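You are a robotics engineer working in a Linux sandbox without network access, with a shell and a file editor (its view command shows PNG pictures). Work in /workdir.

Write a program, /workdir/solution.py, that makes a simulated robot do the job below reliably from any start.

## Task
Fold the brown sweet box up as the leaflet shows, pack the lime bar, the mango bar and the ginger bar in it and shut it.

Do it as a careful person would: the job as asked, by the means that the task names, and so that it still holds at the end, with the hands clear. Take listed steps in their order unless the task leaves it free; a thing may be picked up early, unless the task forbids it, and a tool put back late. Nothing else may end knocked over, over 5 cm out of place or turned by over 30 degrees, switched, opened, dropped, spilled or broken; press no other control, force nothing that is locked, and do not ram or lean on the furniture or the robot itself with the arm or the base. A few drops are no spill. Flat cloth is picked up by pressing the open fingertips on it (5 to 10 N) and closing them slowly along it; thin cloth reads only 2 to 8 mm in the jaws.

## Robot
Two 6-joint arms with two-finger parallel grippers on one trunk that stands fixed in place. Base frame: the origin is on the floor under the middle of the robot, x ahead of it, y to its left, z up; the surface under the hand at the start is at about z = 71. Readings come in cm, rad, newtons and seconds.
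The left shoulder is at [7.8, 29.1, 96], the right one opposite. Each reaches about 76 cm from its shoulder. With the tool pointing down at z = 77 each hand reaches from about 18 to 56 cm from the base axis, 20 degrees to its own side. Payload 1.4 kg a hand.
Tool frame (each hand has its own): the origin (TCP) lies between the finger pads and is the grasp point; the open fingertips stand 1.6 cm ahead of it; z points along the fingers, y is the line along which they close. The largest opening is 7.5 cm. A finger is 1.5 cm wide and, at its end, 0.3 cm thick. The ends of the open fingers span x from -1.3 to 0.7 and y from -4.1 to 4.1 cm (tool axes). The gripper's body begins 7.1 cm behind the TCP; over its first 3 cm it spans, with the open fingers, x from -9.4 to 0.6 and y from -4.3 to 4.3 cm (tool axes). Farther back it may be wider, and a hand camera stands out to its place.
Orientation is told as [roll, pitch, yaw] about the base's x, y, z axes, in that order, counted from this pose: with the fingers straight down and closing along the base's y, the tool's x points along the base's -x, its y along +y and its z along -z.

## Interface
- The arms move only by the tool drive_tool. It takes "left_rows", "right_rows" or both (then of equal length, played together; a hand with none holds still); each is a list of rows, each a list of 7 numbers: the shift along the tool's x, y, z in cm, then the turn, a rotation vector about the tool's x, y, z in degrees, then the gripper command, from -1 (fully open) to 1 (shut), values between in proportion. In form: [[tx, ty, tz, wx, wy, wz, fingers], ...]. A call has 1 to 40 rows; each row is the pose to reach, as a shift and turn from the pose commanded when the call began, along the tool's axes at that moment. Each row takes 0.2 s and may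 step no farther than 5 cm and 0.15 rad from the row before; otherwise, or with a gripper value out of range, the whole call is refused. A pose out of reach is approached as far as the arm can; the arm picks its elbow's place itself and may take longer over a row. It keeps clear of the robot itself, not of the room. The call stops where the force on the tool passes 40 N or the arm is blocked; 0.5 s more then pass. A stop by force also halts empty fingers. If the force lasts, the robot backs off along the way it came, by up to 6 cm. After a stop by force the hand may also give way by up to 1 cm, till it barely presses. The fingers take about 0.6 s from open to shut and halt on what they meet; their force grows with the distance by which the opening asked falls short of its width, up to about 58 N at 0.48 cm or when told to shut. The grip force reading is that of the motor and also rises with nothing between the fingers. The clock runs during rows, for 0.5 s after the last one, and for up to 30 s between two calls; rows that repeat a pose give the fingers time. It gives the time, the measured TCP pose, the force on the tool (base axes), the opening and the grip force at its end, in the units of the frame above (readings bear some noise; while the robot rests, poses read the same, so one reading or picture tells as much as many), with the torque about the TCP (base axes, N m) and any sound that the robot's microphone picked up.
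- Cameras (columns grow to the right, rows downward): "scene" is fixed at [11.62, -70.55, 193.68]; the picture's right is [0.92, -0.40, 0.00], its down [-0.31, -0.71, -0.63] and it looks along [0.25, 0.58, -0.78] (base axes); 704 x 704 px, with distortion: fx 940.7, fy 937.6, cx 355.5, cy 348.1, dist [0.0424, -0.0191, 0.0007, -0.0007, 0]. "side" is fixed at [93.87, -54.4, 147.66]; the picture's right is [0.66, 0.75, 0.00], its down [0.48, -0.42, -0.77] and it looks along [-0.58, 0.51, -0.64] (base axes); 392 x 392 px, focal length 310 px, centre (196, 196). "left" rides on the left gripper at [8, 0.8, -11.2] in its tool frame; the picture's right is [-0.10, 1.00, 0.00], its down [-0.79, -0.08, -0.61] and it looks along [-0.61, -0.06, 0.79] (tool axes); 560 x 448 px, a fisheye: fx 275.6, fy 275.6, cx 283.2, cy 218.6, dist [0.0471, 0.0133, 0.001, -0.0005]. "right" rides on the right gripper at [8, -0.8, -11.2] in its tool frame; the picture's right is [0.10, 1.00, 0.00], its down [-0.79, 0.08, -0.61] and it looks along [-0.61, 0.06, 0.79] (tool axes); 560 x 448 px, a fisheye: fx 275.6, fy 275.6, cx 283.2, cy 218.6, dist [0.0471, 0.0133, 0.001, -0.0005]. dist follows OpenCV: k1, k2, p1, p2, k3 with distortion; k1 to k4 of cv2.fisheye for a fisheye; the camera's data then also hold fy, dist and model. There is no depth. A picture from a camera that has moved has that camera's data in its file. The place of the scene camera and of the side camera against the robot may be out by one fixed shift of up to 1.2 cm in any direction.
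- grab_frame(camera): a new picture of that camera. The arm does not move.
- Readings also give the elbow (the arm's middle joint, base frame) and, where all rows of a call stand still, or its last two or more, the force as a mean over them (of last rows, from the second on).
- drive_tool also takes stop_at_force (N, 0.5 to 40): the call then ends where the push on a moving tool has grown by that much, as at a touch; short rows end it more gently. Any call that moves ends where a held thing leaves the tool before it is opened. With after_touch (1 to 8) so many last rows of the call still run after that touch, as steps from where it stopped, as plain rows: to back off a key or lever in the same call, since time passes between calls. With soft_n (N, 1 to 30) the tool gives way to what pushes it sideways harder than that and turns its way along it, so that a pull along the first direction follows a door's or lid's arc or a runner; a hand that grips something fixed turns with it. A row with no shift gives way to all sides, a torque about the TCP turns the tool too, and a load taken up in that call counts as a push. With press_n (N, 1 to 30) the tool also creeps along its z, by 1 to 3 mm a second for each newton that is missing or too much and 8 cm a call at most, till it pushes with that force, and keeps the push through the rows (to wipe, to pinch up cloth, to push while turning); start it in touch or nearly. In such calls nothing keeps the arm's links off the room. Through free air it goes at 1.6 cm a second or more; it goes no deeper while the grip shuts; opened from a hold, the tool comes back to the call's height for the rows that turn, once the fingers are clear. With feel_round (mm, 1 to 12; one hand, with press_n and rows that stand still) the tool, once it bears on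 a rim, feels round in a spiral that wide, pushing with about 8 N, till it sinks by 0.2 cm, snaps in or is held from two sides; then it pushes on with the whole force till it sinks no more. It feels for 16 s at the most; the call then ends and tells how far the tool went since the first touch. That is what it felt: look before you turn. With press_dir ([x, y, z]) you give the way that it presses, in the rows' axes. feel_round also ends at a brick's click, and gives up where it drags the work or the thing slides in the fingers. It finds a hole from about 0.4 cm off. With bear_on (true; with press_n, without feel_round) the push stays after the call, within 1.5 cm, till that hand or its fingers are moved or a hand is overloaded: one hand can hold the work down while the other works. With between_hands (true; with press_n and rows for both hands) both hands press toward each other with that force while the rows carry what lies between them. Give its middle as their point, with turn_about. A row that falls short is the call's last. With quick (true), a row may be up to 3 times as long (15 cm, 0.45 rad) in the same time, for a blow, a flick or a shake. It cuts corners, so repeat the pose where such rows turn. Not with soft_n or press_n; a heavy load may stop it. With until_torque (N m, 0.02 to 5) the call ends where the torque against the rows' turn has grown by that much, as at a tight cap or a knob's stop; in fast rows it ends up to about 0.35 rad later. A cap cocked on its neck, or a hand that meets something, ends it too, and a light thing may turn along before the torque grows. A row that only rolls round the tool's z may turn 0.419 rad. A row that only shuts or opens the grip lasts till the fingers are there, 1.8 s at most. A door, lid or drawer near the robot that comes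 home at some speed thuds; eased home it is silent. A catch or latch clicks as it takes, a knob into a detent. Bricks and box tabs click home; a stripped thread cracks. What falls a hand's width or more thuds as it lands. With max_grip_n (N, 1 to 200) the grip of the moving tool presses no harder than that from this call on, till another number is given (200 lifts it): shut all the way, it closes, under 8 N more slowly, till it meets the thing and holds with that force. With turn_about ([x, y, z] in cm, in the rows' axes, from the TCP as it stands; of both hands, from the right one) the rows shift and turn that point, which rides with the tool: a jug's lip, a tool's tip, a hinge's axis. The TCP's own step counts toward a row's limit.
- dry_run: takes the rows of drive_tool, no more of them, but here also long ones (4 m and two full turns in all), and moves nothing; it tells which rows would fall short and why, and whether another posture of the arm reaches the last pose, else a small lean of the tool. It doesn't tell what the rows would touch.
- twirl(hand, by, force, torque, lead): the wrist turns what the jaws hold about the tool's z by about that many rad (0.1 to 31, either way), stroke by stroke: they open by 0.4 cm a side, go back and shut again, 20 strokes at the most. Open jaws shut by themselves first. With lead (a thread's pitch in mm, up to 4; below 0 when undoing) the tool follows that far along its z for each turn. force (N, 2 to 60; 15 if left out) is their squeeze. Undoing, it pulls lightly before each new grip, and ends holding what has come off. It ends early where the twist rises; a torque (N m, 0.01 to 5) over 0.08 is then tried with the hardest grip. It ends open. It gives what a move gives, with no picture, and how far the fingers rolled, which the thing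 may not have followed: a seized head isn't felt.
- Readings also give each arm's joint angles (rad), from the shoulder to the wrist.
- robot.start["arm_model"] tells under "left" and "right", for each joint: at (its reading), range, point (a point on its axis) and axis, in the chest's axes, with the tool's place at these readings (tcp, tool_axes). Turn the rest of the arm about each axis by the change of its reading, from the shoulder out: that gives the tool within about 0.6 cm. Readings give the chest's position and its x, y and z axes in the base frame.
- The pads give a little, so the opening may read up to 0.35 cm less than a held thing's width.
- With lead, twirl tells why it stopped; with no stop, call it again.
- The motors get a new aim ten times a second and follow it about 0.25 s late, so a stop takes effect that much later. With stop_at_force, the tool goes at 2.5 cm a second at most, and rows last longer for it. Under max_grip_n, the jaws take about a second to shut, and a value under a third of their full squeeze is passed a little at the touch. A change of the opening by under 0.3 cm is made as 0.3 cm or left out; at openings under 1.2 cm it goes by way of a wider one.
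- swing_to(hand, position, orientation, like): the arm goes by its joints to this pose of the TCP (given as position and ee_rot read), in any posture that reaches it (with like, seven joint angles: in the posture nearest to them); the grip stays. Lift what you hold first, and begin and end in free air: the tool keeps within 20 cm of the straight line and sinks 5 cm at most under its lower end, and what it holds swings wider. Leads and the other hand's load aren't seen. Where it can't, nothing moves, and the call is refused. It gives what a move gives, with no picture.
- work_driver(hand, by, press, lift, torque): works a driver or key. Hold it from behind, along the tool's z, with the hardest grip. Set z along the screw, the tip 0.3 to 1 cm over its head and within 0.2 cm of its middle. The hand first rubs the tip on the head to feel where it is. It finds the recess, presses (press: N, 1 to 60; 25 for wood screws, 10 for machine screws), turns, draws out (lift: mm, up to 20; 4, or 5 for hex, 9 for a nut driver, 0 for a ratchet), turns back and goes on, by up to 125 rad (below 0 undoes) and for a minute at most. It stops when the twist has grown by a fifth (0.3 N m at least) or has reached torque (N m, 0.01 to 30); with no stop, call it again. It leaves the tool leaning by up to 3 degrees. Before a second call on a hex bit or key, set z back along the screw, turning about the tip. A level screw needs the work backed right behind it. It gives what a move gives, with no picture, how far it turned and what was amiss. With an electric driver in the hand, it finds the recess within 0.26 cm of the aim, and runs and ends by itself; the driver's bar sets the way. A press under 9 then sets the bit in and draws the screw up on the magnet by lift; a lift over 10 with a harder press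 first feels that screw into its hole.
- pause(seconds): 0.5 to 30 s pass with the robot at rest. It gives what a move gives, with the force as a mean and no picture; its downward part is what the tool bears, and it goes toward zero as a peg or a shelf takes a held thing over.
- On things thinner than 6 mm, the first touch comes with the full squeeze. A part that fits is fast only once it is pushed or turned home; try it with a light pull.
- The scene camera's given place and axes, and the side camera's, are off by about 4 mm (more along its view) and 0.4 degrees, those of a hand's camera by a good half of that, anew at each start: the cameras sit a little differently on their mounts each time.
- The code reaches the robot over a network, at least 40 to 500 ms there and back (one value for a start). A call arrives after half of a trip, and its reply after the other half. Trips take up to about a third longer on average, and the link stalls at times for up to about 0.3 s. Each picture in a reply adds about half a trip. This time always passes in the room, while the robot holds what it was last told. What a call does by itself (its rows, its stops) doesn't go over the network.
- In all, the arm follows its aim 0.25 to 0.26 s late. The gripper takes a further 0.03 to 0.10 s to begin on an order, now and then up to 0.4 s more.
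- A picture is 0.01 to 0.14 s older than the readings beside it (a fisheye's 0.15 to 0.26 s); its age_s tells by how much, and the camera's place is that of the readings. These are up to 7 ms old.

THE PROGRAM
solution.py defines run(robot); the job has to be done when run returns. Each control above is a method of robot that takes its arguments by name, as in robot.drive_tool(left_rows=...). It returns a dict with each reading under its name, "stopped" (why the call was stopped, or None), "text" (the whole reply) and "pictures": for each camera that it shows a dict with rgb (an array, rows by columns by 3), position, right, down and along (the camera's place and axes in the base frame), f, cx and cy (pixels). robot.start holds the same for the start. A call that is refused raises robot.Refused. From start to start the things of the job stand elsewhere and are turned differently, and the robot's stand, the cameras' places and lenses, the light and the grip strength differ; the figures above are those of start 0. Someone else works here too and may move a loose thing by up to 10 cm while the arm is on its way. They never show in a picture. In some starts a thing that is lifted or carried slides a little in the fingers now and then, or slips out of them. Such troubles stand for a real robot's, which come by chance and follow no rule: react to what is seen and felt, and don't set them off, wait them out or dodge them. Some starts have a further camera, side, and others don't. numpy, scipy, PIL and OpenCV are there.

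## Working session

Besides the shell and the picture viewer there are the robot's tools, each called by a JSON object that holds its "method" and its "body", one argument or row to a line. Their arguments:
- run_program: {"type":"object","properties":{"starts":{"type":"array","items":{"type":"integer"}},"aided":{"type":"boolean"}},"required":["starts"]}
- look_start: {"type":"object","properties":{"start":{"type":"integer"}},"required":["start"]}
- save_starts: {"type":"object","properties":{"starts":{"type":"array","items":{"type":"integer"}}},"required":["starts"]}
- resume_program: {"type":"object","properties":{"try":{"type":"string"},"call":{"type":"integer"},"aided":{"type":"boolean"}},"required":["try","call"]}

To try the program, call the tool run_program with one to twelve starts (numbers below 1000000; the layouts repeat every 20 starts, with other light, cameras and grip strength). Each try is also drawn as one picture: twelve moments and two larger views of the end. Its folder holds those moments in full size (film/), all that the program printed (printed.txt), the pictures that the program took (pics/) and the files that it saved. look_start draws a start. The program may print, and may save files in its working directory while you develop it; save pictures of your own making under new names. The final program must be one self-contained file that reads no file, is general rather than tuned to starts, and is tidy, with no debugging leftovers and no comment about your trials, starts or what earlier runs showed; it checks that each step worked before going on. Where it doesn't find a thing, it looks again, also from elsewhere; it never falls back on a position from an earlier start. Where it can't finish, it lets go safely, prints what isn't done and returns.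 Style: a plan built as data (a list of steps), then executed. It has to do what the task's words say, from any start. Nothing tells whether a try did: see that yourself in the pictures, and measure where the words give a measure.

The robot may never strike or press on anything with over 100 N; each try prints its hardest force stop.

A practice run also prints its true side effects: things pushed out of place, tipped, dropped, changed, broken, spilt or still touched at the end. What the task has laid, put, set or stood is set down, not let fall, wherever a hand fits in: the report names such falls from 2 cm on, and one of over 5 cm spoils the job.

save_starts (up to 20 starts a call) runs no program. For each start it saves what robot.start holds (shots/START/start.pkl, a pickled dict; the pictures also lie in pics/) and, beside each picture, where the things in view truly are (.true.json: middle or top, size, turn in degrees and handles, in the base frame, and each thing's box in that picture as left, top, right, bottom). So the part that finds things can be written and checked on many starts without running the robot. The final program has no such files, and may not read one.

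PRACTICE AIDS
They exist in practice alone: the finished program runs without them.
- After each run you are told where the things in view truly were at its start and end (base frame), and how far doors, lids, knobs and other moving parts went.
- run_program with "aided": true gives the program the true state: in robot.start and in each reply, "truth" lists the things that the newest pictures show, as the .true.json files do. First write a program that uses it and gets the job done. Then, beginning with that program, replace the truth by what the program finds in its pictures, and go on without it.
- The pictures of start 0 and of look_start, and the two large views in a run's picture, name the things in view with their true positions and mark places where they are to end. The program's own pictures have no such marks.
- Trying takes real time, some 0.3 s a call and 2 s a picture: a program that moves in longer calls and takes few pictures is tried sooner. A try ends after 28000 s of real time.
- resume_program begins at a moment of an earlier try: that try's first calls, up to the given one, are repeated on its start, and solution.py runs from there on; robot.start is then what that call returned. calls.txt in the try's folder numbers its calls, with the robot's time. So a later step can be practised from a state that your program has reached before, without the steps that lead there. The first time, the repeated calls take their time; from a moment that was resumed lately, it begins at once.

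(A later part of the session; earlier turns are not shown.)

{"method": "run_program", "body": {
  "starts": [64,65,66,67,68,69,70,71,72,73,74,75]
}}

```text
start 64: the program ran to its end; ended at 2463 s after 1254 calls; force stops 2, the hardest at 40 N; side effects: none; picture: runs/086_start64/film.png
truly, at the start (base frame, cm): brown sweet box middle [49.6, 17.6, 73.1], turned 24.0 degrees; lime bar middle [43.4, -11.4, 74.7], turned -87.0 degrees; brown sweet box inside top [49.6, 17.7, 73.3], turned 24.0 degrees; mango bar middle [51.4, -11.0, 74.7], turned -87.0 degrees; ginger bar middle [59.4, -10.5, 74.7], turned -87.0 degrees; wooden tray middle [28.0, -41.5, 74.1], turned 0.0 degrees; brown sweet box left side middle [40.0, 13.4, 73.1], turned to -0.0 degrees (shut 90.0, open 0.0); brown sweet box left back ear middle [36.2, 22.1, 73.1], turned to 0.0 degrees (shut 90.0, open 0.0); brown sweet box left front ear middle [43.9, 4.4, 73.1], turned to -0.0 degrees (shut 90.0, open 0.0); brown sweet box left lid wing middle [33.4, 31.0, 73.1], turned to 0.0 degrees (shut 90.0, open 0.0); brown sweet box back wall middle [45.8, 26.3, 73.1], turned to -0.0 degrees (shut 90.0, open 0.0); brown sweet box front wall middle [53.5, 8.8, 73.1], turned to -0.0 degrees (shut 90.0, open 0.0); brown sweet box lid middle [42.2, 34.6, 73.1], turned to 0.0 degrees (shut 90.0, open 0.0); brown sweet box wall top middle [54.5, 6.4, 73.1], turned to -0.0 degrees (shut 90.0, open 0.0); brown sweet box inner wall middle [55.6, 3.9, 73.1], turned to 0.0 degrees (shut 90.0, open 0.0); brown sweet box lid flap middle [38.8, 42.4, 73.1], turned to 0.0 degrees (shut 90.0, open 0.0)
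truly, at the end (base frame, cm): brown sweet box middle [43.0, 10.4, 73.1], turned -13.0 degrees; lime bar middle [47.4, 10.0, 74.1], turned -104.0 degrees; brown sweet box inside top [43.1, 10.6, 73.3], turned -13.0 degrees; mango bar middle [43.2, 10.8, 74.1], turned -103.0 degrees; ginger bar middle [38.7, 12.2, 74.1], turned -103.0 degrees; wooden tray middle [28.0, -41.5, 74.1], turned 0.0 degrees; brown sweet box left back ear middle [39.2, 18.3, 75.5], turned to 89.4 degrees (shut 90.0, open 0.0); brown sweet box back wall middle [44.6, 17.5, 75.5], turned to 87.5 degrees (shut 90.0, open 0.0); brown sweet box left lid wing middle [35.8, 12.6, 75.8], turned to 96.6 degrees (shut 90.0, open 0.0); brown sweet box left side middle [35.1, 12.2, 75.5], turned to 89.6 degrees (shut 90.0, open 0.0); brown sweet box lid middle [43.2, 11.1, 77.6], turned to 94.7 degrees (shut 90.0, open 0.0); brown sweet box right back ear middle [49.9, 15.9, 75.5], turned to 89.4 degrees (shut 90.0, open 0.0); brown sweet box left front ear middle [36.4, 4.9, 75.5], turned to 89.6 degrees (shut 90.0, open 0.0); brown sweet box wall top middle [41.5, 3.8, 77.9], turned to 82.1 degrees (shut 90.0, open 0.0); brown sweet box right lid wing middle [50.5, 9.2, 75.8], turned to 94.5 degrees (shut 90.0, open 0.0); brown sweet box lid flap middle [41.7, 4.6, 75.4], turned to 84.7 degrees (shut 90.0, open 0.0)
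truly, parts that move: brown sweet box left side turns from 90 (shut) to 0 (open) degrees: -0 at the start, -0 to 146.6 on the way, 89.6 at the end; brown sweet box left back ear turns from 90 (shut) to 0 (open) degrees: 0 at the start, -27.9 to 147.5 on the way, 89.4 at the end; brown sweet box left front ear turns from 90 (shut) to 0 (open) degrees: -0 at the start, -27.9 to 145.8 on the way, 89.6 at the end; brown sweet box left lid wing turns from 90 (shut) to 0 (open) degrees: 0 at the start, 0 to 165.4 on the way, 96.6 at the end; brown sweet box back wall turns from 90 (shut) to 0 (open) degrees: -0 at the start, -4.9 to 90.6 on the way, 87.5 at the end; brown sweet box front wall turns from 90 (shut) to 0 (open) degrees: -0 at the start, -0.3 to 90.8 on the way, 89.5 at the end; brown sweet box lid turns from 90 (shut) to 0 (open) degrees: 0 at the start, -0.5 to 94.8 on the way, 94.7 at the end; brown sweet box wall top turns from 90 (shut) to 0 (open) degrees: -0 at the start, -0.3 to 84.1 on the way, 82.1 at the end
Done: find the blank
Done: fold the left side up
Done: press the left side over
Done: start the crease of the inner wall
Done: fold the right side up
Done: press the right side over
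Done: look with the right hand
Done: fold the left back ear in
Done: fold the right back ear in
Done: fold the left front ear in
Done: fold the right front ear in
Done: crease the inner wall
Done: crease the front wall
Done: fold the front wall up
Done: stand the right side upright
Done: roll the front wall into its slots
Done: fold the right wing in
Done: fold the left wing in
Done: fold the flap of the lid in
Done: crease the back wall
Done: fold the back wall up
Done: pack the lime bar
Done: pack the mango bar
Done: pack the ginger bar
Done: shut the box

start 65: the program ran to its end; ended at 2372 s after 1249 calls; force stops 3, the hardest at 40 N; side effects: none; picture: runs/086_start65/film.png
truly, at the start (base frame, cm): brown sweet box middle [47.7, 19.6, 73.1], turned -20.0 degrees; lime bar middle [43.9, -11.5, 74.7], turned -91.0 degrees; brown sweet box inside top [47.7, 19.8, 73.3], turned -20.0 degrees; mango bar middle [51.9, -11.6, 74.7], turned -91.0 degrees; ginger bar middle [59.9, -11.7, 74.7], turned -91.0 degrees; brown sweet box left side middle [37.7, 23.1, 73.1], turned to -0.0 degrees (shut 90.0, open 0.0); brown sweet box left front ear middle [34.5, 14.0, 73.1], turned to -0.0 degrees (shut 90.0, open 0.0); wooden tray middle [28.0, -41.5, 74.1], turned 0.0 degrees; brown sweet box front wall middle [44.5, 10.6, 73.1], turned to -0.0 degrees (shut 90.0, open 0.0); brown sweet box left back ear middle [40.9, 32.1, 73.1], turned to 0.0 degrees (shut 90.0, open 0.0); brown sweet box wall top middle [43.6, 8.1, 73.1], turned to -0.0 degrees (shut 90.0, open 0.0); brown sweet box inner wall middle [42.7, 5.6, 73.1], turned to 0.0 degrees (shut 90.0, open 0.0); brown sweet box back wall middle [50.8, 28.6, 73.1], turned to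 -0.0 degrees (shut 90.0, open 0.0); brown sweet box right side middle [57.6, 16.1, 73.1], turned to -0.0 degrees (shut 90.0, open 0.0); brown sweet box right front ear middle [54.3, 6.9, 73.1], turned to -0.0 degrees (shut 90.0, open 0.0); brown sweet box left lid wing middle [45.0, 40.5, 73.1], turned to 0.0 degrees (shut 90.0, open 0.0)
truly, at the end (base frame, cm): brown sweet box middle [41.1, 10.5, 73.1], turned -14.0 degrees; lime bar middle [45.3, 9.8, 74.1], turned -104.0 degrees; brown sweet box inside top [41.1, 10.6, 73.3], turned -14.0 degrees; mango bar middle [41.6, 11.1, 74.1], turned -101.0 degrees; ginger bar middle [36.8, 11.8, 74.1], turned -104.0 degrees; wooden tray middle [28.0, -41.5, 74.1], turned 0.0 degrees; brown sweet box left back ear middle [37.4, 18.4, 75.5], turned to 89.5 degrees (shut 90.0, open 0.0); brown sweet box back wall middle [42.8, 17.5, 75.5], turned to 87.5 degrees (shut 90.0, open 0.0); brown sweet box left lid wing middle [33.8, 12.7, 75.8], turned to 93.1 degrees (shut 90.0, open 0.0); brown sweet box left side middle [33.2, 12.4, 75.5], turned to 89.6 degrees (shut 90.0, open 0.0); brown sweet box lid middle [41.3, 11.1, 77.6], turned to 94.6 degrees (shut 90.0, open 0.0); brown sweet box left front ear middle [34.4, 5.1, 75.5], turned to 89.6 degrees (shut 90.0, open 0.0); brown sweet box wall top middle [39.5, 3.8, 77.9], turned to 79.8 degrees (shut 90.0, open 0.0); brown sweet box right lid wing middle [48.6, 9.1, 75.8], turned to 91.8 degrees (shut 90.0, open 0.0); brown sweet box lid flap middle [39.7, 4.6, 75.5], turned to 85.0 degrees (shut 90.0, open 0.0); brown sweet box inner wall middle [39.6, 4.2, 75.7], turned to 99.2 degrees (shut 90.0, open 0.0)
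truly, parts that move: brown sweet box left side turns from 90 (shut) to 0 (open) degrees: -0 at the start, -0 to 147.6 on the way, 89.6 at the end; brown sweet box left front ear turns from 90 (shut) to 0 (open) degrees: -0 at the start, -31.8 to 145.7 on the way, 89.6 at the end; brown sweet box front wall turns from 90 (shut) to 0 (open) degrees: -0 at the start, -0.1 to 91.3 on the way, 89.5 at the end; brown sweet box left back ear turns from 90 (shut) to 0 (open) degrees: 0 at the start, -31.8 to 144.8 on the way, 89.5 at the end; brown sweet box wall top turns from 90 (shut) to 0 (open) degrees: -0 at the start, -0.2 to 81.8 on the way, 79.8 at the end; brown sweet box inner wall turns from 90 (shut) to 0 (open) degrees: 0 at the start, 0 to 136.2 on the way, 99.2 at the end; brown sweet box back wall turns from 90 (shut) to 0 (open) degrees: -0 at the start, -0.4 to 90.6 on the way, 87.5 at the end; brown sweet box right side turns from 90 (shut) to 0 (open) degrees: -0 at the start, -0 to 135.8 on the way, 89.6 at the end
Done: find the blank
Done: fold the left side up
Done: press the left side over
Done: start the crease of the inner wall
Done: fold the right side up
Done: press the right side over
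Done: look with the right hand
Done: fold the left back ear in
Done: fold the right back ear in
Done: fold the left front ear in
Done: fold the right front ear in
Done: crease the inner wall
Done: crease the front wall
Done: fold the front wall up
Done: stand the right side upright
Done: roll the front wall into its slots
Done: fold the right wing in
Done: fold the left wing in
Done: fold the flap of the lid in
Done: crease the back wall
Done: fold the back wall up
Done: pack the lime bar
Done: pack the mango bar
Done: pack the ginger bar
Done: shut the box

start 66: the program ran to its end; ended at 2531 s after 1306 calls; force stops 0; side effects: none; picture: runs/086_start66/film.png
truly, at the start (base frame, cm): brown sweet box middle [44.9, 15.9, 73.1], turned -26.0 degrees; lime bar middle [44.0, -10.8, 74.7], turned -97.0 degrees; brown sweet box inside top [45.0, 16.1, 73.3], turned -26.0 degrees; mango bar middle [52.0, -11.7, 74.7], turned -97.0 degrees; ginger bar middle [59.9, -12.7, 74.7], turned -97.0 degrees; brown sweet box inner wall middle [38.4, 2.5, 73.1], turned to 0.0 degrees (shut 90.0, open 0.0); brown sweet box left front ear middle [31.2, 11.7, 73.1], turned to -0.0 degrees (shut 90.0, open 0.0); brown sweet box left side middle [35.4, 20.5, 73.1], turned to -0.0 degrees (shut 90.0, open 0.0); brown sweet box wall top middle [39.6, 4.9, 73.1], turned to -0.0 degrees (shut 90.0, open 0.0); sweets board middle [52.0, -11.7, 73.4], turned -97.0 degrees; brown sweet box front wall middle [40.7, 7.3, 73.1], turned to -0.0 degrees (shut 90.0, open 0.0); brown sweet box left back ear middle [39.5, 29.0, 73.1], turned to 0.0 degrees (shut 90.0, open 0.0); brown sweet box right front ear middle [50.1, 2.6, 73.1], turned to -0.0 degrees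 (shut 90.0, open 0.0); brown sweet box back wall middle [49.0, 24.5, 73.1], turned to -0.0 degrees (shut 90.0, open 0.0); brown sweet box left lid wing middle [44.5, 37.0, 73.1], turned to 0.0 degrees (shut 90.0, open 0.0); brown sweet box right side middle [54.4, 11.4, 73.1], turned to -0.0 degrees (shut 90.0, open 0.0)
truly, at the end (base frame, cm): brown sweet box middle [42.6, 11.0, 73.1], turned -12.0 degrees; brown sweet box inside top [42.6, 11.2, 73.3], turned -12.0 degrees; mango bar middle [43.1, 11.4, 74.1], turned -99.0 degrees; wooden tray middle [28.0, -41.5, 74.1], turned 0.0 degrees; brown sweet box left back ear middle [38.7, 18.8, 75.4], turned to 89.5 degrees (shut 90.0, open 0.0); brown sweet box back wall middle [44.1, 18.1, 75.5], turned to 87.5 degrees (shut 90.0, open 0.0); brown sweet box left lid wing middle [35.2, 13.1, 75.7], turned to 92.1 degrees (shut 90.0, open 0.0); brown sweet box left side middle [34.7, 12.7, 75.5], turned to 91.6 degrees (shut 90.0, open 0.0); brown sweet box lid middle [42.7, 11.7, 77.5], turned to 95.3 degrees (shut 90.0, open 0.0); brown sweet box right back ear middle [49.4, 16.6, 75.5], turned to 89.4 degrees (shut 90.0, open 0.0); brown sweet box left front ear middle [36.1, 5.4, 75.4], turned to 89.6 degrees (shut 90.0, open 0.0); brown sweet box wall top middle [41.2, 4.3, 77.9], turned to 81.3 degrees (shut 90.0, open 0.0); brown sweet box right lid wing middle [50.2, 9.9, 75.7], turned to 92.0 degrees (shut 90.0, open 0.0); brown sweet box lid flap middle [41.3, 5.1, 75.3], turned to 83.5 degrees (shut 90.0, open 0.0); sweets board middle [52.0, -11.7, 73.4], turned -97.0 degrees; brown sweet box inner wall middle [41.2, 4.7, 75.6], turned to 98.4 degrees (shut 90.0, open 0.0)
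truly, parts that move: brown sweet box inner wall turns from 90 (shut) to 0 (open) degrees: 0 at the start, 0 to 144 on the way, 98.4 at the end; brown sweet box left front ear turns from 90 (shut) to 0 (open) degrees: -0 at the start, -50.3 to 144.6 on the way, 89.6 at the end; brown sweet box left side turns from 90 (shut) to 0 (open) degrees: -0 at the start, -0 to 152.1 on the way, 91.6 at the end; brown sweet box wall top turns from 90 (shut) to 0 (open) degrees: -0 at the start, -0.3 to 83.6 on the way, 81.3 at the end; brown sweet box front wall turns from 90 (shut) to 0 (open) degrees: -0 at the start, -0.1 to 90.7 on the way, 89.5 at the end; brown sweet box left back ear turns from 90 (shut) to 0 (open) degrees: 0 at the start, -50.3 to 145 on the way, 89.5 at the end; brown sweet box right front ear turns from 90 (shut) to 0 (open) degrees: -0 at the start, -5.4 to 148.2 on the way, 89.6 at the end; brown sweet box back wall turns from 90 (shut) to 0 (open) degrees: -0 at the start, -0.2 to 90.6 on the way, 87.5 at the end
Done: find the blank
Done: fold the left side up
Done: press the left side over
Done: start the crease of the inner wall
Done: fold the right side up
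Done: press the right side over
Done: look with the right hand
Done: fold the left back ear in
Done: fold the right back ear in
Done: fold the left front ear in
Done: fold the right front ear in
Done: crease the inner wall
Done: crease the front wall
Done: fold the front wall up
Done: stand the right side upright
roll the front wall into its slots: the tabs of the front wall do not click home
Done: roll the front wall into its slots
Done: fold the right wing in
Done: fold the left wing in
Done: fold the flap of the lid in
Done: crease the back wall
Done: fold the back wall up
Done: pack the lime bar
Done: pack the mango bar
Done: pack the ginger bar
shut the box: the box does not stay where it is seen
Done: shut the box

start 67: the program ran to its end; ended at 2374 s after 1175 calls; force stops 4, the hardest at 40 N; side effects: none; picture: runs/086_start67/film.png
truly, at the start (base frame, cm): brown sweet box middle [48.1, 16.3, 73.1], turned 14.0 degrees; lime bar middle [42.0, -10.5, 74.7], turned -92.0 degrees; brown sweet box inside top [48.0, 16.4, 73.3], turned 14.0 degrees; mango bar middle [50.0, -10.8, 74.7], turned -92.0 degrees; ginger bar middle [58.0, -11.1, 74.7], turned -92.0 degrees; brown sweet box left side middle [37.9, 13.7, 73.1], turned to -0.0 degrees (shut 90.0, open 0.0); brown sweet box left back ear middle [35.6, 22.9, 73.1], turned to 0.0 degrees (shut 90.0, open 0.0); brown sweet box left front ear middle [40.2, 4.3, 73.1], turned to -0.0 degrees (shut 90.0, open 0.0); brown sweet box back wall middle [45.8, 25.5, 73.1], turned to -0.0 degrees (shut 90.0, open 0.0); wooden tray middle [28.0, -41.5, 74.1], turned 0.0 degrees; brown sweet box front wall middle [50.4, 7.0, 73.1], turned to -0.0 degrees (shut 90.0, open 0.0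); brown sweet box left lid wing middle [34.3, 32.2, 73.1], turned to 0.0 degrees (shut 90.0, open 0.0); brown sweet box wall top middle [51.0, 4.4, 73.1], turned to -0.0 degrees (shut 90.0, open 0.0); brown sweet box lid middle [43.6, 34.2, 73.1], turned to 0.0 degrees (shut 90.0, open 0.0); brown sweet box inner wall middle [51.7, 1.8, 73.1], turned to 0.0 degrees (shut 90.0, open 0.0); brown sweet box right side middle [58.3, 18.8, 73.1], turned to -0.0 degrees (shut 90.0, open 0.0)
truly, at the end (base frame, cm): brown sweet box middle [42.2, 8.4, 73.1], turned -13.0 degrees; lime bar middle [46.7, 8.0, 74.1], turned -103.0 degrees; brown sweet box inside top [42.2, 8.6, 73.3], turned -13.0 degrees; mango bar middle [42.6, 8.7, 74.1], turned -101.0 degrees; ginger bar middle [37.9, 10.1, 74.1], turned -103.0 degrees; wooden tray middle [28.0, -41.5, 74.1], turned 0.0 degrees; brown sweet box left back ear middle [38.3, 16.3, 75.5], turned to 89.7 degrees (shut 90.0, open 0.0); brown sweet box back wall middle [43.8, 15.5, 75.5], turned to 87.5 degrees (shut 90.0, open 0.0); brown sweet box left lid wing middle [34.8, 10.6, 75.8], turned to 93.0 degrees (shut 90.0, open 0.0); brown sweet box left side middle [34.2, 10.2, 75.5], turned to 89.6 degrees (shut 90.0, open 0.0); brown sweet box lid middle [42.3, 9.1, 77.5], turned to 95.0 degrees (shut 90.0, open 0.0); brown sweet box right back ear middle [49.0, 13.9, 75.5], turned to 89.7 degrees (shut 90.0, open 0.0); brown sweet box left front ear middle [35.5, 2.9, 75.5], turned to 89.6 degrees (shut 90.0, open 0.0); sweets board middle [50.0, -10.8, 73.4], turned -92.0 degrees; brown sweet box right lid wing middle [49.6, 7.2, 75.8], turned to 96.8 degrees (shut 90.0, open 0.0); brown sweet box wall top middle [40.6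, 1.7, 77.9], turned to 80.0 degrees (shut 90.0, open 0.0)
truly, parts that move: brown sweet box left side turns from 90 (shut) to 0 (open) degrees: -0 at the start, -0 to 147.2 on the way, 89.6 at the end; brown sweet box left back ear turns from 90 (shut) to 0 (open) degrees: 0 at the start, -29.8 to 145.1 on the way, 89.7 at the end; brown sweet box left front ear turns from 90 (shut) to 0 (open) degrees: -0 at the start, -29.8 to 146.2 on the way, 89.6 at the end; brown sweet box back wall turns from 90 (shut) to 0 (open) degrees: -0 at the start, -0.6 to 90.6 on the way, 87.5 at the end; brown sweet box front wall turns from 90 (shut) to 0 (open) degrees: -0 at the start, -0.1 to 90.6 on the way, 89.5 at the end; brown sweet box left lid wing turns from 90 (shut) to 0 (open) degrees: 0 at the start, 0 to 160.3 on the way, 93 at the end; brown sweet box wall top turns from 90 (shut) to 0 (open) degrees: -0 at the start, -0.2 to 81.7 on the way, 80 at the end; brown sweet box lid turns from 90 (shut) to 0 (open) degrees: 0 at the start, -0.5 to 95 on the way, 95 at the end
Done: find the blank
Done: fold the left side up
Done: press the left side over
Done: start the crease of the inner wall
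Done: fold the right side up
Done: press the right side over
Done: look with the right hand
Done: fold the left back ear in
Done: fold the right back ear in
Done: fold the left front ear in
Done: fold the right front ear in
Done: crease the inner wall
Done: crease the front wall
Done: fold the front wall up
Done: stand the right side upright
Done: roll the front wall into its slots
Done: fold the right wing in
Done: fold the left wing in
Done: fold the flap of the lid in
Done: crease the back wall
Done: fold the back wall up
Done: pack the lime bar
Done: pack the mango bar
Done: pack the ginger bar
Done: shut the box

start 68: the program ran to its end; ended at 2348 s after 1147 calls; force stops 1, the hardest at 40 N; side effects: none; picture: runs/086_start68/film.png
truly, at the start (base frame, cm): brown sweet box middle [47.3, 16.3, 73.1], turned 5.0 degrees; lime bar middle [43.4, -11.0, 74.7], turned -88.0 degrees; brown sweet box inside top [47.3, 16.4, 73.3], turned 5.0 degrees; mango bar middle [51.4, -10.7, 74.7], turned -88.0 degrees; ginger bar middle [59.4, -10.4, 74.7], turned -88.0 degrees; brown sweet box left side middle [36.8, 15.3, 73.1], turned to -0.0 degrees (shut 90.0, open 0.0); brown sweet box left back ear middle [36.0, 24.8, 73.1], turned to 0.0 degrees (shut 90.0, open 0.0); brown sweet box left front ear middle [37.7, 5.6, 73.1], turned to -0.0 degrees (shut 90.0, open 0.0); brown sweet box back wall middle [46.5, 25.8, 73.1], turned to -0.0 degrees (shut 90.0, open 0.0); brown sweet box front wall middle [48.1, 6.8, 73.1], turned to -0.0 degrees (shut 90.0, open 0.0); wooden tray middle [28.0, -41.5, 74.1], turned 0.0 degrees; brown sweet box wall top middle [48.4, 4.1, 73.1], turned to -0.0 degrees (shut 90.0, open 0.0); brown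 sweet box left lid wing middle [36.2, 34.2, 73.1], turned to 0.0 degrees (shut 90.0, open 0.0); brown sweet box inner wall middle [48.6, 1.5, 73.1], turned to 0.0 degrees (shut 90.0, open 0.0); brown sweet box lid middle [45.7, 34.7, 73.1], turned to 0.0 degrees (shut 90.0, open 0.0); brown sweet box right side middle [57.8, 17.2, 73.1], turned to -0.0 degrees (shut 90.0, open 0.0)
truly, at the end (base frame, cm): brown sweet box middle [41.9, 10.1, 73.1], turned -13.0 degrees; lime bar middle [46.5, 9.5, 74.1], turned -102.0 degrees; brown sweet box inside top [41.9, 10.3, 73.3], turned -13.0 degrees; mango bar middle [42.3, 10.6, 74.1], turned -102.0 degrees; ginger bar middle [37.6, 11.4, 74.1], turned -103.0 degrees; wooden tray middle [28.0, -41.5, 74.1], turned 0.0 degrees; brown sweet box left back ear middle [38.0, 18.0, 75.5], turned to 89.4 degrees (shut 90.0, open 0.0); brown sweet box back wall middle [43.5, 17.2, 75.5], turned to 87.5 degrees (shut 90.0, open 0.0); brown sweet box left lid wing middle [34.6, 12.3, 75.8], turned to 94.9 degrees (shut 90.0, open 0.0); brown sweet box left side middle [33.9, 11.9, 75.5], turned to 89.6 degrees (shut 90.0, open 0.0); brown sweet box lid middle [42.0, 10.8, 77.6], turned to 94.7 degrees (shut 90.0, open 0.0); brown sweet box right back ear middle [48.8, 15.6, 75.5], turned to 89.5 degrees (shut 90.0, open 0.0); brown sweet box left front ear middle [35.2, 4.6, 75.5], turned to 89.6 degrees (shut 90.0, open 0.0); brown sweet box wall top middle [40.4, 3.4, 77.9], turned to 80.0 degrees (shut 90.0, open 0.0); brown sweet box right lid wing middle [49.5, 8.9, 75.8], turned to 91.0 degrees (shut 90.0, open 0.0); brown sweet box lid flap middle [40.5, 4.3, 75.4], turned to 84.9 degrees (shut 90.0, open 0.0)
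truly, parts that move: brown sweet box left side turns from 90 (shut) to 0 (open) degrees: -0 at the start, -0 to 150.6 on the way, 89.6 at the end; brown sweet box left back ear turns from 90 (shut) to 0 (open) degrees: 0 at the start, -36.6 to 146.1 on the way, 89.4 at the end; brown sweet box left front ear turns from 90 (shut) to 0 (open) degrees: -0 at the start, -36 to 145 on the way, 89.6 at the end; brown sweet box back wall turns from 90 (shut) to 0 (open) degrees: -0 at the start, -0.1 to 90.6 on the way, 87.5 at the end; brown sweet box front wall turns from 90 (shut) to 0 (open) degrees: -0 at the start, -0.1 to 90.7 on the way, 89.5 at the end; brown sweet box wall top turns from 90 (shut) to 0 (open) degrees: -0 at the start, -0.4 to 81.4 on the way, 80 at the end; brown sweet box left lid wing turns from 90 (shut) to 0 (open) degrees: 0 at the start, 0 to 162.3 on the way, 94.9 at the end; brown sweet box inner wall turns from 90 (shut) to 0 (open) degrees: 0 at the start, 0 to 146 on the way, 99.1 at the end
Done: find the blank
Done: fold the left side up
Done: press the left side over
Done: start the crease of the inner wall
Done: fold the right side up
Done: press the right side over
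Done: look with the right hand
Done: fold the left back ear in
Done: fold the right back ear in
Done: fold the left front ear in
Done: fold the right front ear in
Done: crease the inner wall
Done: crease the front wall
Done: fold the front wall up
Done: stand the right side upright
Done: roll the front wall into its slots
Done: fold the right wing in
Done: fold the left wing in
Done: fold the flap of the lid in
Done: crease the back wall
Done: fold the back wall up
Done: pack the lime bar
Done: pack the mango bar
Done: pack the ginger bar
Done: shut the box

start 69: the program ran to its end; ended at 2258 s after 1172 calls; force stops 1, the hardest at 40 N; side effects: none; picture: runs/086_start69/film.png
truly, at the start (base frame, cm): brown sweet box middle [47.0, 17.2, 73.1], turned -24.0 degrees; lime bar middle [45.7, -11.0, 74.7], turned -93.0 degrees; brown sweet box inside top [47.0, 17.4, 73.3], turned -24.0 degrees; mango bar middle [53.7, -11.4, 74.7], turned -93.0 degrees; ginger bar middle [61.7, -11.9, 74.7], turned -93.0 degrees; brown sweet box left front ear middle [33.4, 12.5, 73.1], turned to -0.0 degrees (shut 90.0, open 0.0); brown sweet box left side middle [37.3, 21.4, 73.1], turned to -0.0 degrees (shut 90.0, open 0.0); brown sweet box front wall middle [43.1, 8.5, 73.1], turned to -0.0 degrees (shut 90.0, open 0.0); brown sweet box wall top middle [42.1, 6.0, 73.1], turned to -0.0 degrees (shut 90.0, open 0.0); brown sweet box inner wall middle [41.0, 3.6, 73.1], turned to 0.0 degrees (shut 90.0, open 0.0); brown sweet box left back ear middle [41.1, 30.1, 73.1], turned to 0.0 degrees (shut 90.0, open 0.0); brown sweet box back wall middle [50.8, 25.9, 73.1], turned to -0.0 degrees (shut 90.0, open 0.0); sweets board middle [53.7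, -11.4, 73.4], turned -93.0 degrees; brown sweet box right front ear middle [52.7, 4.1, 73.1], turned to -0.0 degrees (shut 90.0, open 0.0); brown sweet box right side middle [56.6, 13.0, 73.1], turned to -0.0 degrees (shut 90.0, open 0.0); brown sweet box left lid wing middle [45.8, 38.2, 73.1], turned to 0.0 degrees (shut 90.0, open 0.0)
truly, at the end (base frame, cm): brown sweet box middle [43.2, 9.9, 73.1], turned -12.0 degrees; lime bar middle [47.7, 9.2, 74.1], turned -102.0 degrees; brown sweet box inside top [43.2, 10.1, 73.3], turned -12.0 degrees; mango bar middle [43.3, 10.2, 74.1], turned -103.0 degrees; ginger bar middle [38.9, 11.5, 74.1], turned -103.0 degrees; wooden tray middle [28.0, -41.5, 74.1], turned 0.0 degrees; brown sweet box left back ear middle [39.2, 17.8, 75.5], turned to 89.4 degrees (shut 90.0, open 0.0); brown sweet box back wall middle [44.7, 17.0, 75.5], turned to 87.5 degrees (shut 90.0, open 0.0); brown sweet box left lid wing middle [35.9, 12.0, 75.7], turned to 95.5 degrees (shut 90.0, open 0.0); brown sweet box left side middle [35.2, 11.7, 75.5], turned to 89.7 degrees (shut 90.0, open 0.0); brown sweet box lid middle [43.3, 10.6, 77.5], turned to 95.3 degrees (shut 90.0, open 0.0); brown sweet box right back ear middle [50.0, 15.5, 75.5], turned to 89.6 degrees (shut 90.0, open 0.0); brown sweet box left front ear middle [36.6, 4.4, 75.5], turned to 89.6 degrees (shut 90.0, open 0.0); brown sweet box wall top middle [41.7, 3.2, 77.9], turned to 80.8 degrees (shut 90.0, open 0.0); brown sweet box right lid wing middle [50.7, 8.8, 75.7], turned to 92.3 degrees (shut 90.0, open 0.0); brown sweet box lid flap middle [41.9, 4.1, 75.3], turned to 84.3 degrees (shut 90.0, open 0.0)
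truly, parts that move: brown sweet box left front ear turns from 90 (shut) to 0 (open) degrees: -0 at the start, -47.4 to 145.6 on the way, 89.6 at the end; brown sweet box left side turns from 90 (shut) to 0 (open) degrees: -0 at the start, -0 to 151.4 on the way, 89.7 at the end; brown sweet box front wall turns from 90 (shut) to 0 (open) degrees: -0 at the start, -0.1 to 90.6 on the way, 89.5 at the end; brown sweet box wall top turns from 90 (shut) to 0 (open) degrees: -0 at the start, -0.6 to 82.9 on the way, 80.8 at the end; brown sweet box inner wall turns from 90 (shut) to 0 (open) degrees: 0 at the start, 0 to 147 on the way, 98.2 at the end; brown sweet box left back ear turns from 90 (shut) to 0 (open) degrees: 0 at the start, -47.3 to 144.3 on the way, 89.4 at the end; brown sweet box back wall turns from 90 (shut) to 0 (open) degrees: -0 at the start, -0.7 to 90.6 on the way, 87.5 at the end; brown sweet box right front ear turns from 90 (shut) to 0 (open) degrees: -0 at the start, -3.7 to 150.1 on the way, 89.6 at the end
Done: find the blank
Done: fold the left side up
Done: press the left side over
Done: start the crease of the inner wall
Done: fold the right side up
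Done: press the right side over
Done: look with the right hand
Done: fold the left back ear in
Done: fold the right back ear in
Done: fold the left front ear in
Done: fold the right front ear in
Done: crease the inner wall
Done: crease the front wall
Done: fold the front wall up
Done: stand the right side upright
Done: roll the front wall into its slots
Done: fold the right wing in
Done: fold the left wing in
Done: fold the flap of the lid in
Done: crease the back wall
Done: fold the back wall up
Done: pack the lime bar
Done: pack the mango bar
Done: pack the ginger bar
Done: shut the box

start 70: the program ran to its end; ended at 2376 s after 1059 calls; force stops 0; side effects: none; picture: runs/086_start70/film.png
truly, at the start (base frame, cm): brown sweet box middle [46.0, 16.8, 73.1], turned -2.0 degrees; lime bar middle [40.3, -12.1, 74.7], turned -85.0 degrees; brown sweet box inside top [46.0, 17.0, 73.3], turned -2.0 degrees; mango bar middle [48.3, -11.4, 74.7], turned -85.0 degrees; ginger bar middle [56.3, -10.7, 74.7], turned -85.0 degrees; brown sweet box left front ear middle [35.2, 7.4, 73.1], turned to -0.0 degrees (shut 90.0, open 0.0); brown sweet box left side middle [35.5, 17.1, 73.1], turned to -0.0 degrees (shut 90.0, open 0.0); brown sweet box front wall middle [45.7, 7.3, 73.1], turned to -0.0 degrees (shut 90.0, open 0.0); brown sweet box left back ear middle [35.7, 26.6, 73.1], turned to 0.0 degrees (shut 90.0, open 0.0); brown sweet box wall top middle [45.6, 4.6, 73.1], turned to -0.0 degrees (shut 90.0, open 0.0); brown sweet box inner wall middle [45.6, 2.0, 73.1], turned to 0.0 degrees (shut 90.0, open 0.0); wooden tray middle [28.0, -41.5, 74.1], turned 0.0 degrees; brown sweet box back wall middle [46.2, 26.4, 73.1], turned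 to -0.0 degrees (shut 90.0, open 0.0); brown sweet box left lid wing middle [37.0, 35.9, 73.1], turned to 0.0 degrees (shut 90.0, open 0.0); brown sweet box right front ear middle [56.2, 6.8, 73.1], turned to -0.0 degrees (shut 90.0, open 0.0); brown sweet box right side middle [56.5, 16.6, 73.1], turned to -0.0 degrees (shut 90.0, open 0.0)
truly, at the end (base frame, cm): brown sweet box middle [41.8, 10.8, 73.1], turned -14.0 degrees; lime bar middle [46.1, 10.0, 74.1], turned -104.0 degrees; brown sweet box inside top [41.8, 11.0, 73.3], turned -14.0 degrees; mango bar middle [42.2, 11.1, 74.1], turned -103.0 degrees; ginger bar middle [37.6, 12.2, 74.1], turned -103.0 degrees; wooden tray middle [28.0, -41.5, 74.1], turned 0.0 degrees; brown sweet box left back ear middle [38.0, 18.8, 75.5], turned to 89.4 degrees (shut 90.0, open 0.0); brown sweet box back wall middle [43.5, 17.9, 75.5], turned to 87.5 degrees (shut 90.0, open 0.0); brown sweet box left lid wing middle [34.5, 13.1, 75.8], turned to 95.2 degrees (shut 90.0, open 0.0); brown sweet box left side middle [33.8, 12.7, 75.5], turned to 89.6 degrees (shut 90.0, open 0.0); brown sweet box lid middle [41.9, 11.5, 77.6], turned to 94.6 degrees (shut 90.0, open 0.0); brown sweet box right back ear middle [48.7, 16.2, 75.5], turned to 89.6 degrees (shut 90.0, open 0.0); brown sweet box left front ear middle [35.0, 5.4, 75.5], turned to 89.6 degrees (shut 90.0, open 0.0); sweets board middle [48.3, -11.4, 73.4], turned -85.0 degrees; brown sweet box wall top middle [40.1, 4.2, 77.9], turned to 79.4 degrees (shut 90.0, open 0.0); brown sweet box right lid wing middle [49.2, 9.5, 75.8], turned to 93.5 degrees (shut 90.0, open 0.0)
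truly, parts that move: brown sweet box left front ear turns from 90 (shut) to 0 (open) degrees: -0 at the start, -50.7 to 148.5 on the way, 89.6 at the end; brown sweet box left side turns from 90 (shut) to 0 (open) degrees: -0 at the start, -0 to 152.3 on the way, 89.6 at the end; brown sweet box front wall turns from 90 (shut) to 0 (open) degrees: -0 at the start, -0.1 to 90.7 on the way, 89.5 at the end; brown sweet box left back ear turns from 90 (shut) to 0 (open) degrees: 0 at the start, -50.6 to 144 on the way, 89.4 at the end; brown sweet box wall top turns from 90 (shut) to 0 (open) degrees: -0 at the start, -0.2 to 81.5 on the way, 79.4 at the end; brown sweet box inner wall turns from 90 (shut) to 0 (open) degrees: 0 at the start, 0 to 144.8 on the way, 99.6 at the end; brown sweet box back wall turns from 90 (shut) to 0 (open) degrees: -0 at the start, -1.9 to 90.6 on the way, 87.5 at the end; brown sweet box left lid wing turns from 90 (shut) to 0 (open) degrees: 0 at the start, 0 to 162.2 on the way, 95.2 at the end
Done: find the blank
Done: fold the left side up
Done: press the left side over
Done: start the crease of the inner wall
Done: fold the right side up
Done: press the right side over
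Done: look with the right hand
Done: fold the left back ear in
Done: fold the right back ear in
Done: fold the left front ear in
Done: fold the right front ear in
Done: crease the inner wall
Done: crease the front wall
Done: fold the front wall up
Done: stand the right side upright
Done: roll the front wall into its slots
Done: fold the right wing in
Done: fold the left wing in
Done: fold the flap of the lid in
Done: crease the back wall
Done: fold the back wall up
Done: pack the lime bar
Done: pack the mango bar
Done: pack the ginger bar
Done: shut the box

start 71: the program ran to its end; ended at 2266 s after 1063 calls; force stops 0; side effects: none; picture: runs/086_start71/film.png
truly, at the start (base frame, cm): brown sweet box middle [48.2, 18.7, 73.1], turned 20.0 degrees; lime bar middle [40.2, -12.5, 74.7], turned -87.0 degrees; brown sweet box inside top [48.1, 18.9, 73.3], turned 20.0 degrees; mango bar middle [48.2, -12.1, 74.7], turned -87.0 degrees; ginger bar middle [56.2, -11.6, 74.7], turned -87.0 degrees; brown sweet box left side middle [38.3, 15.1, 73.1], turned to -0.0 degrees (shut 90.0, open 0.0); brown sweet box left back ear middle [35.1, 24.0, 73.1], turned to 0.0 degrees (shut 90.0, open 0.0); brown sweet box back wall middle [44.9, 27.7, 73.1], turned to -0.0 degrees (shut 90.0, open 0.0); brown sweet box left front ear middle [41.6, 6.0, 73.1], turned to -0.0 degrees (shut 90.0, open 0.0); wooden tray middle [28.0, -41.5, 74.1], turned 0.0 degrees; brown sweet box left lid wing middle [32.8, 33.2, 73.1], turned to 0.0 degrees (shut 90.0, open 0.0); brown sweet box front wall middle [51.4, 9.8, 73.1], turned to -0.0 degrees (shut 90.0, open 0.0); brown sweet box lid middle [41.9, 36.1, 73.1], turned to 0.0 degrees (shut 90.0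, open 0.0); brown sweet box wall top middle [52.4, 7.2, 73.1], turned to -0.0 degrees (shut 90.0, open 0.0); brown sweet box inner wall middle [53.3, 4.7, 73.1], turned to 0.0 degrees (shut 90.0, open 0.0); brown sweet box right side middle [58.1, 22.3, 73.1], turned to -0.0 degrees (shut 90.0, open 0.0)
truly, at the end (base frame, cm): brown sweet box middle [42.5, 9.6, 73.1], turned -12.0 degrees; lime bar middle [46.9, 9.0, 74.1], turned -102.0 degrees; brown sweet box inside top [42.6, 9.8, 73.3], turned -12.0 degrees; mango bar middle [43.1, 9.9, 74.1], turned -100.0 degrees; ginger bar middle [38.4, 11.0, 74.1], turned -102.0 degrees; wooden tray middle [28.0, -41.5, 74.1], turned 0.0 degrees; brown sweet box left back ear middle [38.5, 17.5, 75.5], turned to 89.5 degrees (shut 90.0, open 0.0); brown sweet box back wall middle [44.0, 16.8, 75.5], turned to 87.5 degrees (shut 90.0, open 0.0); brown sweet box left lid wing middle [35.3, 11.6, 75.8], turned to 96.5 degrees (shut 90.0, open 0.0); brown sweet box left side middle [34.5, 11.3, 75.5], turned to 89.6 degrees (shut 90.0, open 0.0); brown sweet box lid middle [42.7, 10.3, 77.6], turned to 94.8 degrees (shut 90.0, open 0.0); brown sweet box right back ear middle [49.3, 15.2, 75.5], turned to 89.6 degrees (shut 90.0, open 0.0); sweets board middle [48.2, -12.1, 73.4], turned -87.0 degrees; brown sweet box left front ear middle [36.0, 4.0, 75.5], turned to 89.6 degrees (shut 90.0, open 0.0); brown sweet box wall top middle [41.1, 2.9, 77.9], turned to 83.1 degrees (shut 90.0, open 0.0); brown sweet box right lid wing middle [50.1, 8.6, 75.8], turned to 93.1 degrees (shut 90.0, open 0.0)
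truly, parts that move: brown sweet box left side turns from 90 (shut) to 0 (open) degrees: -0 at the start, -0 to 147.7 on the way, 89.6 at the end; brown sweet box left back ear turns from 90 (shut) to 0 (open) degrees: 0 at the start, -32.1 to 144 on the way, 89.5 at the end; brown sweet box back wall turns from 90 (shut) to 0 (open) degrees: -0 at the start, -0.2 to 90.6 on the way, 87.5 at the end; brown sweet box left front ear turns from 90 (shut) to 0 (open) degrees: -0 at the start, -32.2 to 146.8 on the way, 89.6 at the end; brown sweet box left lid wing turns from 90 (shut) to 0 (open) degrees: 0 at the start, 0 to 165.5 on the way, 96.5 at the end; brown sweet box front wall turns from 90 (shut) to 0 (open) degrees: -0 at the start, -0.1 to 90.6 on the way, 89.4 at the end; brown sweet box lid turns from 90 (shut) to 0 (open) degrees: 0 at the start, -0.6 to 94.8 on the way, 94.8 at the end; brown sweet box wall top turns from 90 (shut) to 0 (open) degrees: -0 at the start, -0.2 to 85 on the way, 83.1 at the end
Done: find the blank
Done: fold the left side up
Done: press the left side over
Done: start the crease of the inner wall
Done: fold the right side up
Done: press the right side over
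Done: look with the right hand
Done: fold the left back ear in
Done: fold the right back ear in
Done: fold the left front ear in
Done: fold the right front ear in
Done: crease the inner wall
Done: crease the front wall
Done: fold the front wall up
Done: stand the right side upright
Done: roll the front wall into its slots
Done: fold the right wing in
Done: fold the left wing in
Done: fold the flap of the lid in
Done: crease the back wall
Done: fold the back wall up
Done: pack the lime bar
Done: pack the mango bar
Done: pack the ginger bar
Done: shut the box

start 72: the program ran to its end; ended at 2556 s after 1322 calls; force stops 1, the hardest at 40 N; side effects: none; picture: runs/086_start72/film.png
truly, at the start (base frame, cm): brown sweet box middle [50.0, 15.2, 73.1], turned 22.0 degrees; lime bar middle [45.8, -11.1, 74.7], turned -93.0 degrees; brown sweet box inside top [50.0, 15.4, 73.3], turned 22.0 degrees; mango bar middle [53.8, -11.6, 74.7], turned -93.0 degrees; ginger bar middle [61.8, -12.0, 74.7], turned -93.0 degrees; wooden tray middle [28.0, -41.5, 74.1], turned 0.0 degrees; brown sweet box left side middle [40.2, 11.3, 73.1], turned to -0.0 degrees (shut 90.0, open 0.0); brown sweet box left back ear middle [36.8, 20.2, 73.1], turned to 0.0 degrees (shut 90.0, open 0.0); brown sweet box left front ear middle [43.8, 2.3, 73.1], turned to -0.0 degrees (shut 90.0, open 0.0); brown sweet box left lid wing middle [34.3, 29.2, 73.1], turned to 0.0 degrees (shut 90.0, open 0.0); brown sweet box back wall middle [46.5, 24.1, 73.1], turned to -0.0 degrees (shut 90.0, open 0.0); brown sweet box front wall middle [53.5, 6.3, 73.1], turned to -0.0 degrees (shut 90.0, open 0.0); brown sweet box lid middle [43.2, 32.4, 73.1], turned to 0.0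 degrees (shut 90.0, open 0.0); brown sweet box wall top middle [54.5, 3.8, 73.1], turned to -0.0 degrees (shut 90.0, open 0.0); brown sweet box inner wall middle [55.5, 1.4, 73.1], turned to 0.0 degrees (shut 90.0, open 0.0); brown sweet box lid flap middle [40.1, 40.4, 73.1], turned to 0.0 degrees (shut 90.0, open 0.0)
truly, at the end (base frame, cm): brown sweet box middle [42.0, 11.0, 73.1], turned -13.0 degrees; lime bar middle [46.1, 10.0, 74.1], turned -103.0 degrees; brown sweet box inside top [42.1, 11.2, 73.3], turned -13.0 degrees; mango bar middle [41.5, 11.1, 74.1], turned -103.0 degrees; ginger bar middle [37.6, 13.3, 74.1], turned -103.0 degrees; wooden tray middle [28.0, -41.5, 74.1], turned 0.0 degrees; brown sweet box left back ear middle [38.2, 18.9, 75.5], turned to 89.4 degrees (shut 90.0, open 0.0); brown sweet box back wall middle [43.7, 18.1, 75.5], turned to 87.5 degrees (shut 90.0, open 0.0); brown sweet box left lid wing middle [34.8, 13.1, 75.8], turned to 96.7 degrees (shut 90.0, open 0.0); brown sweet box left side middle [34.1, 12.8, 75.5], turned to 89.6 degrees (shut 90.0, open 0.0); brown sweet box lid middle [42.2, 11.7, 77.6], turned to 94.7 degrees (shut 90.0, open 0.0); brown sweet box right back ear middle [49.0, 16.4, 75.5], turned to 89.5 degrees (shut 90.0, open 0.0); brown sweet box left front ear middle [35.4, 5.5, 75.5], turned to 89.6 degrees (shut 90.0, open 0.0); brown sweet box wall top middle [40.5, 4.3, 77.9], turned to 81.4 degrees (shut 90.0, open 0.0); brown sweet box right lid wing middle [49.6, 9.7, 75.8], turned to 90.5 degrees (shut 90.0, open 0.0); brown sweet box lid flap middle [40.7, 5.1, 75.4], turned to 84.9 degrees (shut 90.0, open 0.0)
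truly, parts that move: brown sweet box left side turns from 90 (shut) to 0 (open) degrees: -0 at the start, -0 to 150.6 on the way, 89.6 at the end; brown sweet box left back ear turns from 90 (shut) to 0 (open) degrees: 0 at the start, -43.8 to 145.1 on the way, 89.4 at the end; brown sweet box left front ear turns from 90 (shut) to 0 (open) degrees: -0 at the start, -43.8 to 145.4 on the way, 89.6 at the end; brown sweet box left lid wing turns from 90 (shut) to 0 (open) degrees: 0 at the start, 0 to 164.9 on the way, 96.7 at the end; brown sweet box back wall turns from 90 (shut) to 0 (open) degrees: -0 at the start, -0.8 to 90.6 on the way, 87.5 at the end; brown sweet box front wall turns from 90 (shut) to 0 (open) degrees: -0 at the start, -0.2 to 90.8 on the way, 89.5 at the end; brown sweet box lid turns from 90 (shut) to 0 (open) degrees: 0 at the start, -0.5 to 94.7 on the way, 94.7 at the end; brown sweet box wall top turns from 90 (shut) to 0 (open) degrees: -0 at the start, -0.2 to 83.5 on the way, 81.4 at the end
Done: find the blank
Done: fold the left side up
Done: press the left side over
Done: start the crease of the inner wall
Done: fold the right side up
Done: press the right side over
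Done: look with the right hand
Done: fold the left back ear in
Done: fold the right back ear in
Done: fold the left front ear in
Done: fold the right front ear in
Done: crease the inner wall
Done: crease the front wall
Done: fold the front wall up
Done: stand the right side upright
Done: roll the front wall into its slots
Done: fold the right wing in
Done: fold the left wing in
Done: fold the flap of the lid in
Done: crease the back wall
Done: fold the back wall up
Done: pack the lime bar
Done: pack the mango bar
pack the ginger bar: the ginger bar is not in the box
pack the ginger bar: the right hand cannot reach the ginger bar
Done: pack the ginger bar
Done: shut the box

start 73: the program ran to its end; ended at 2410 s after 1193 calls; force stops 1, the hardest at 40 N; side effects: none; picture: runs/086_start73/film.png
truly, at the start (base frame, cm): brown sweet box middle [45.6, 13.5, 73.1], turned -21.0 degrees; lime bar middle [45.4, -12.8, 74.7], turned -88.0 degrees; brown sweet box inside top [45.7, 13.7, 73.3], turned -21.0 degrees; mango bar middle [53.4, -12.5, 74.7], turned -88.0 degrees; ginger bar middle [61.4, -12.2, 74.7], turned -88.0 degrees; brown sweet box left side middle [35.8, 17.3, 73.1], turned to -0.0 degrees (shut 90.0, open 0.0); brown sweet box left front ear middle [32.3, 8.2, 73.1], turned to -0.0 degrees (shut 90.0, open 0.0); brown sweet box left back ear middle [39.3, 26.1, 73.1], turned to 0.0 degrees (shut 90.0, open 0.0); brown sweet box front wall middle [42.2, 4.6, 73.1], turned to -0.0 degrees (shut 90.0, open 0.0); wooden tray middle [28.0, -41.5, 74.1], turned 0.0 degrees; brown sweet box back wall middle [49.1, 22.4, 73.1], turned to -0.0 degrees (shut 90.0, open 0.0); brown sweet box wall top middle [41.2, 2.1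, 73.1], turned to -0.0 degrees (shut 90.0, open 0.0); brown sweet box inner wall middle [40.3, -0.3, 73.1], turned to 0.0 degrees (shut 90.0, open 0.0); brown sweet box left lid wing middle [43.6, 34.5, 73.1], turned to 0.0 degrees (shut 90.0, open 0.0); brown sweet box right side middle [55.4, 9.7, 73.1], turned to -0.0 degrees (shut 90.0, open 0.0); brown sweet box lid middle [52.3, 30.8, 73.1], turned to 0.0 degrees (shut 90.0, open 0.0)
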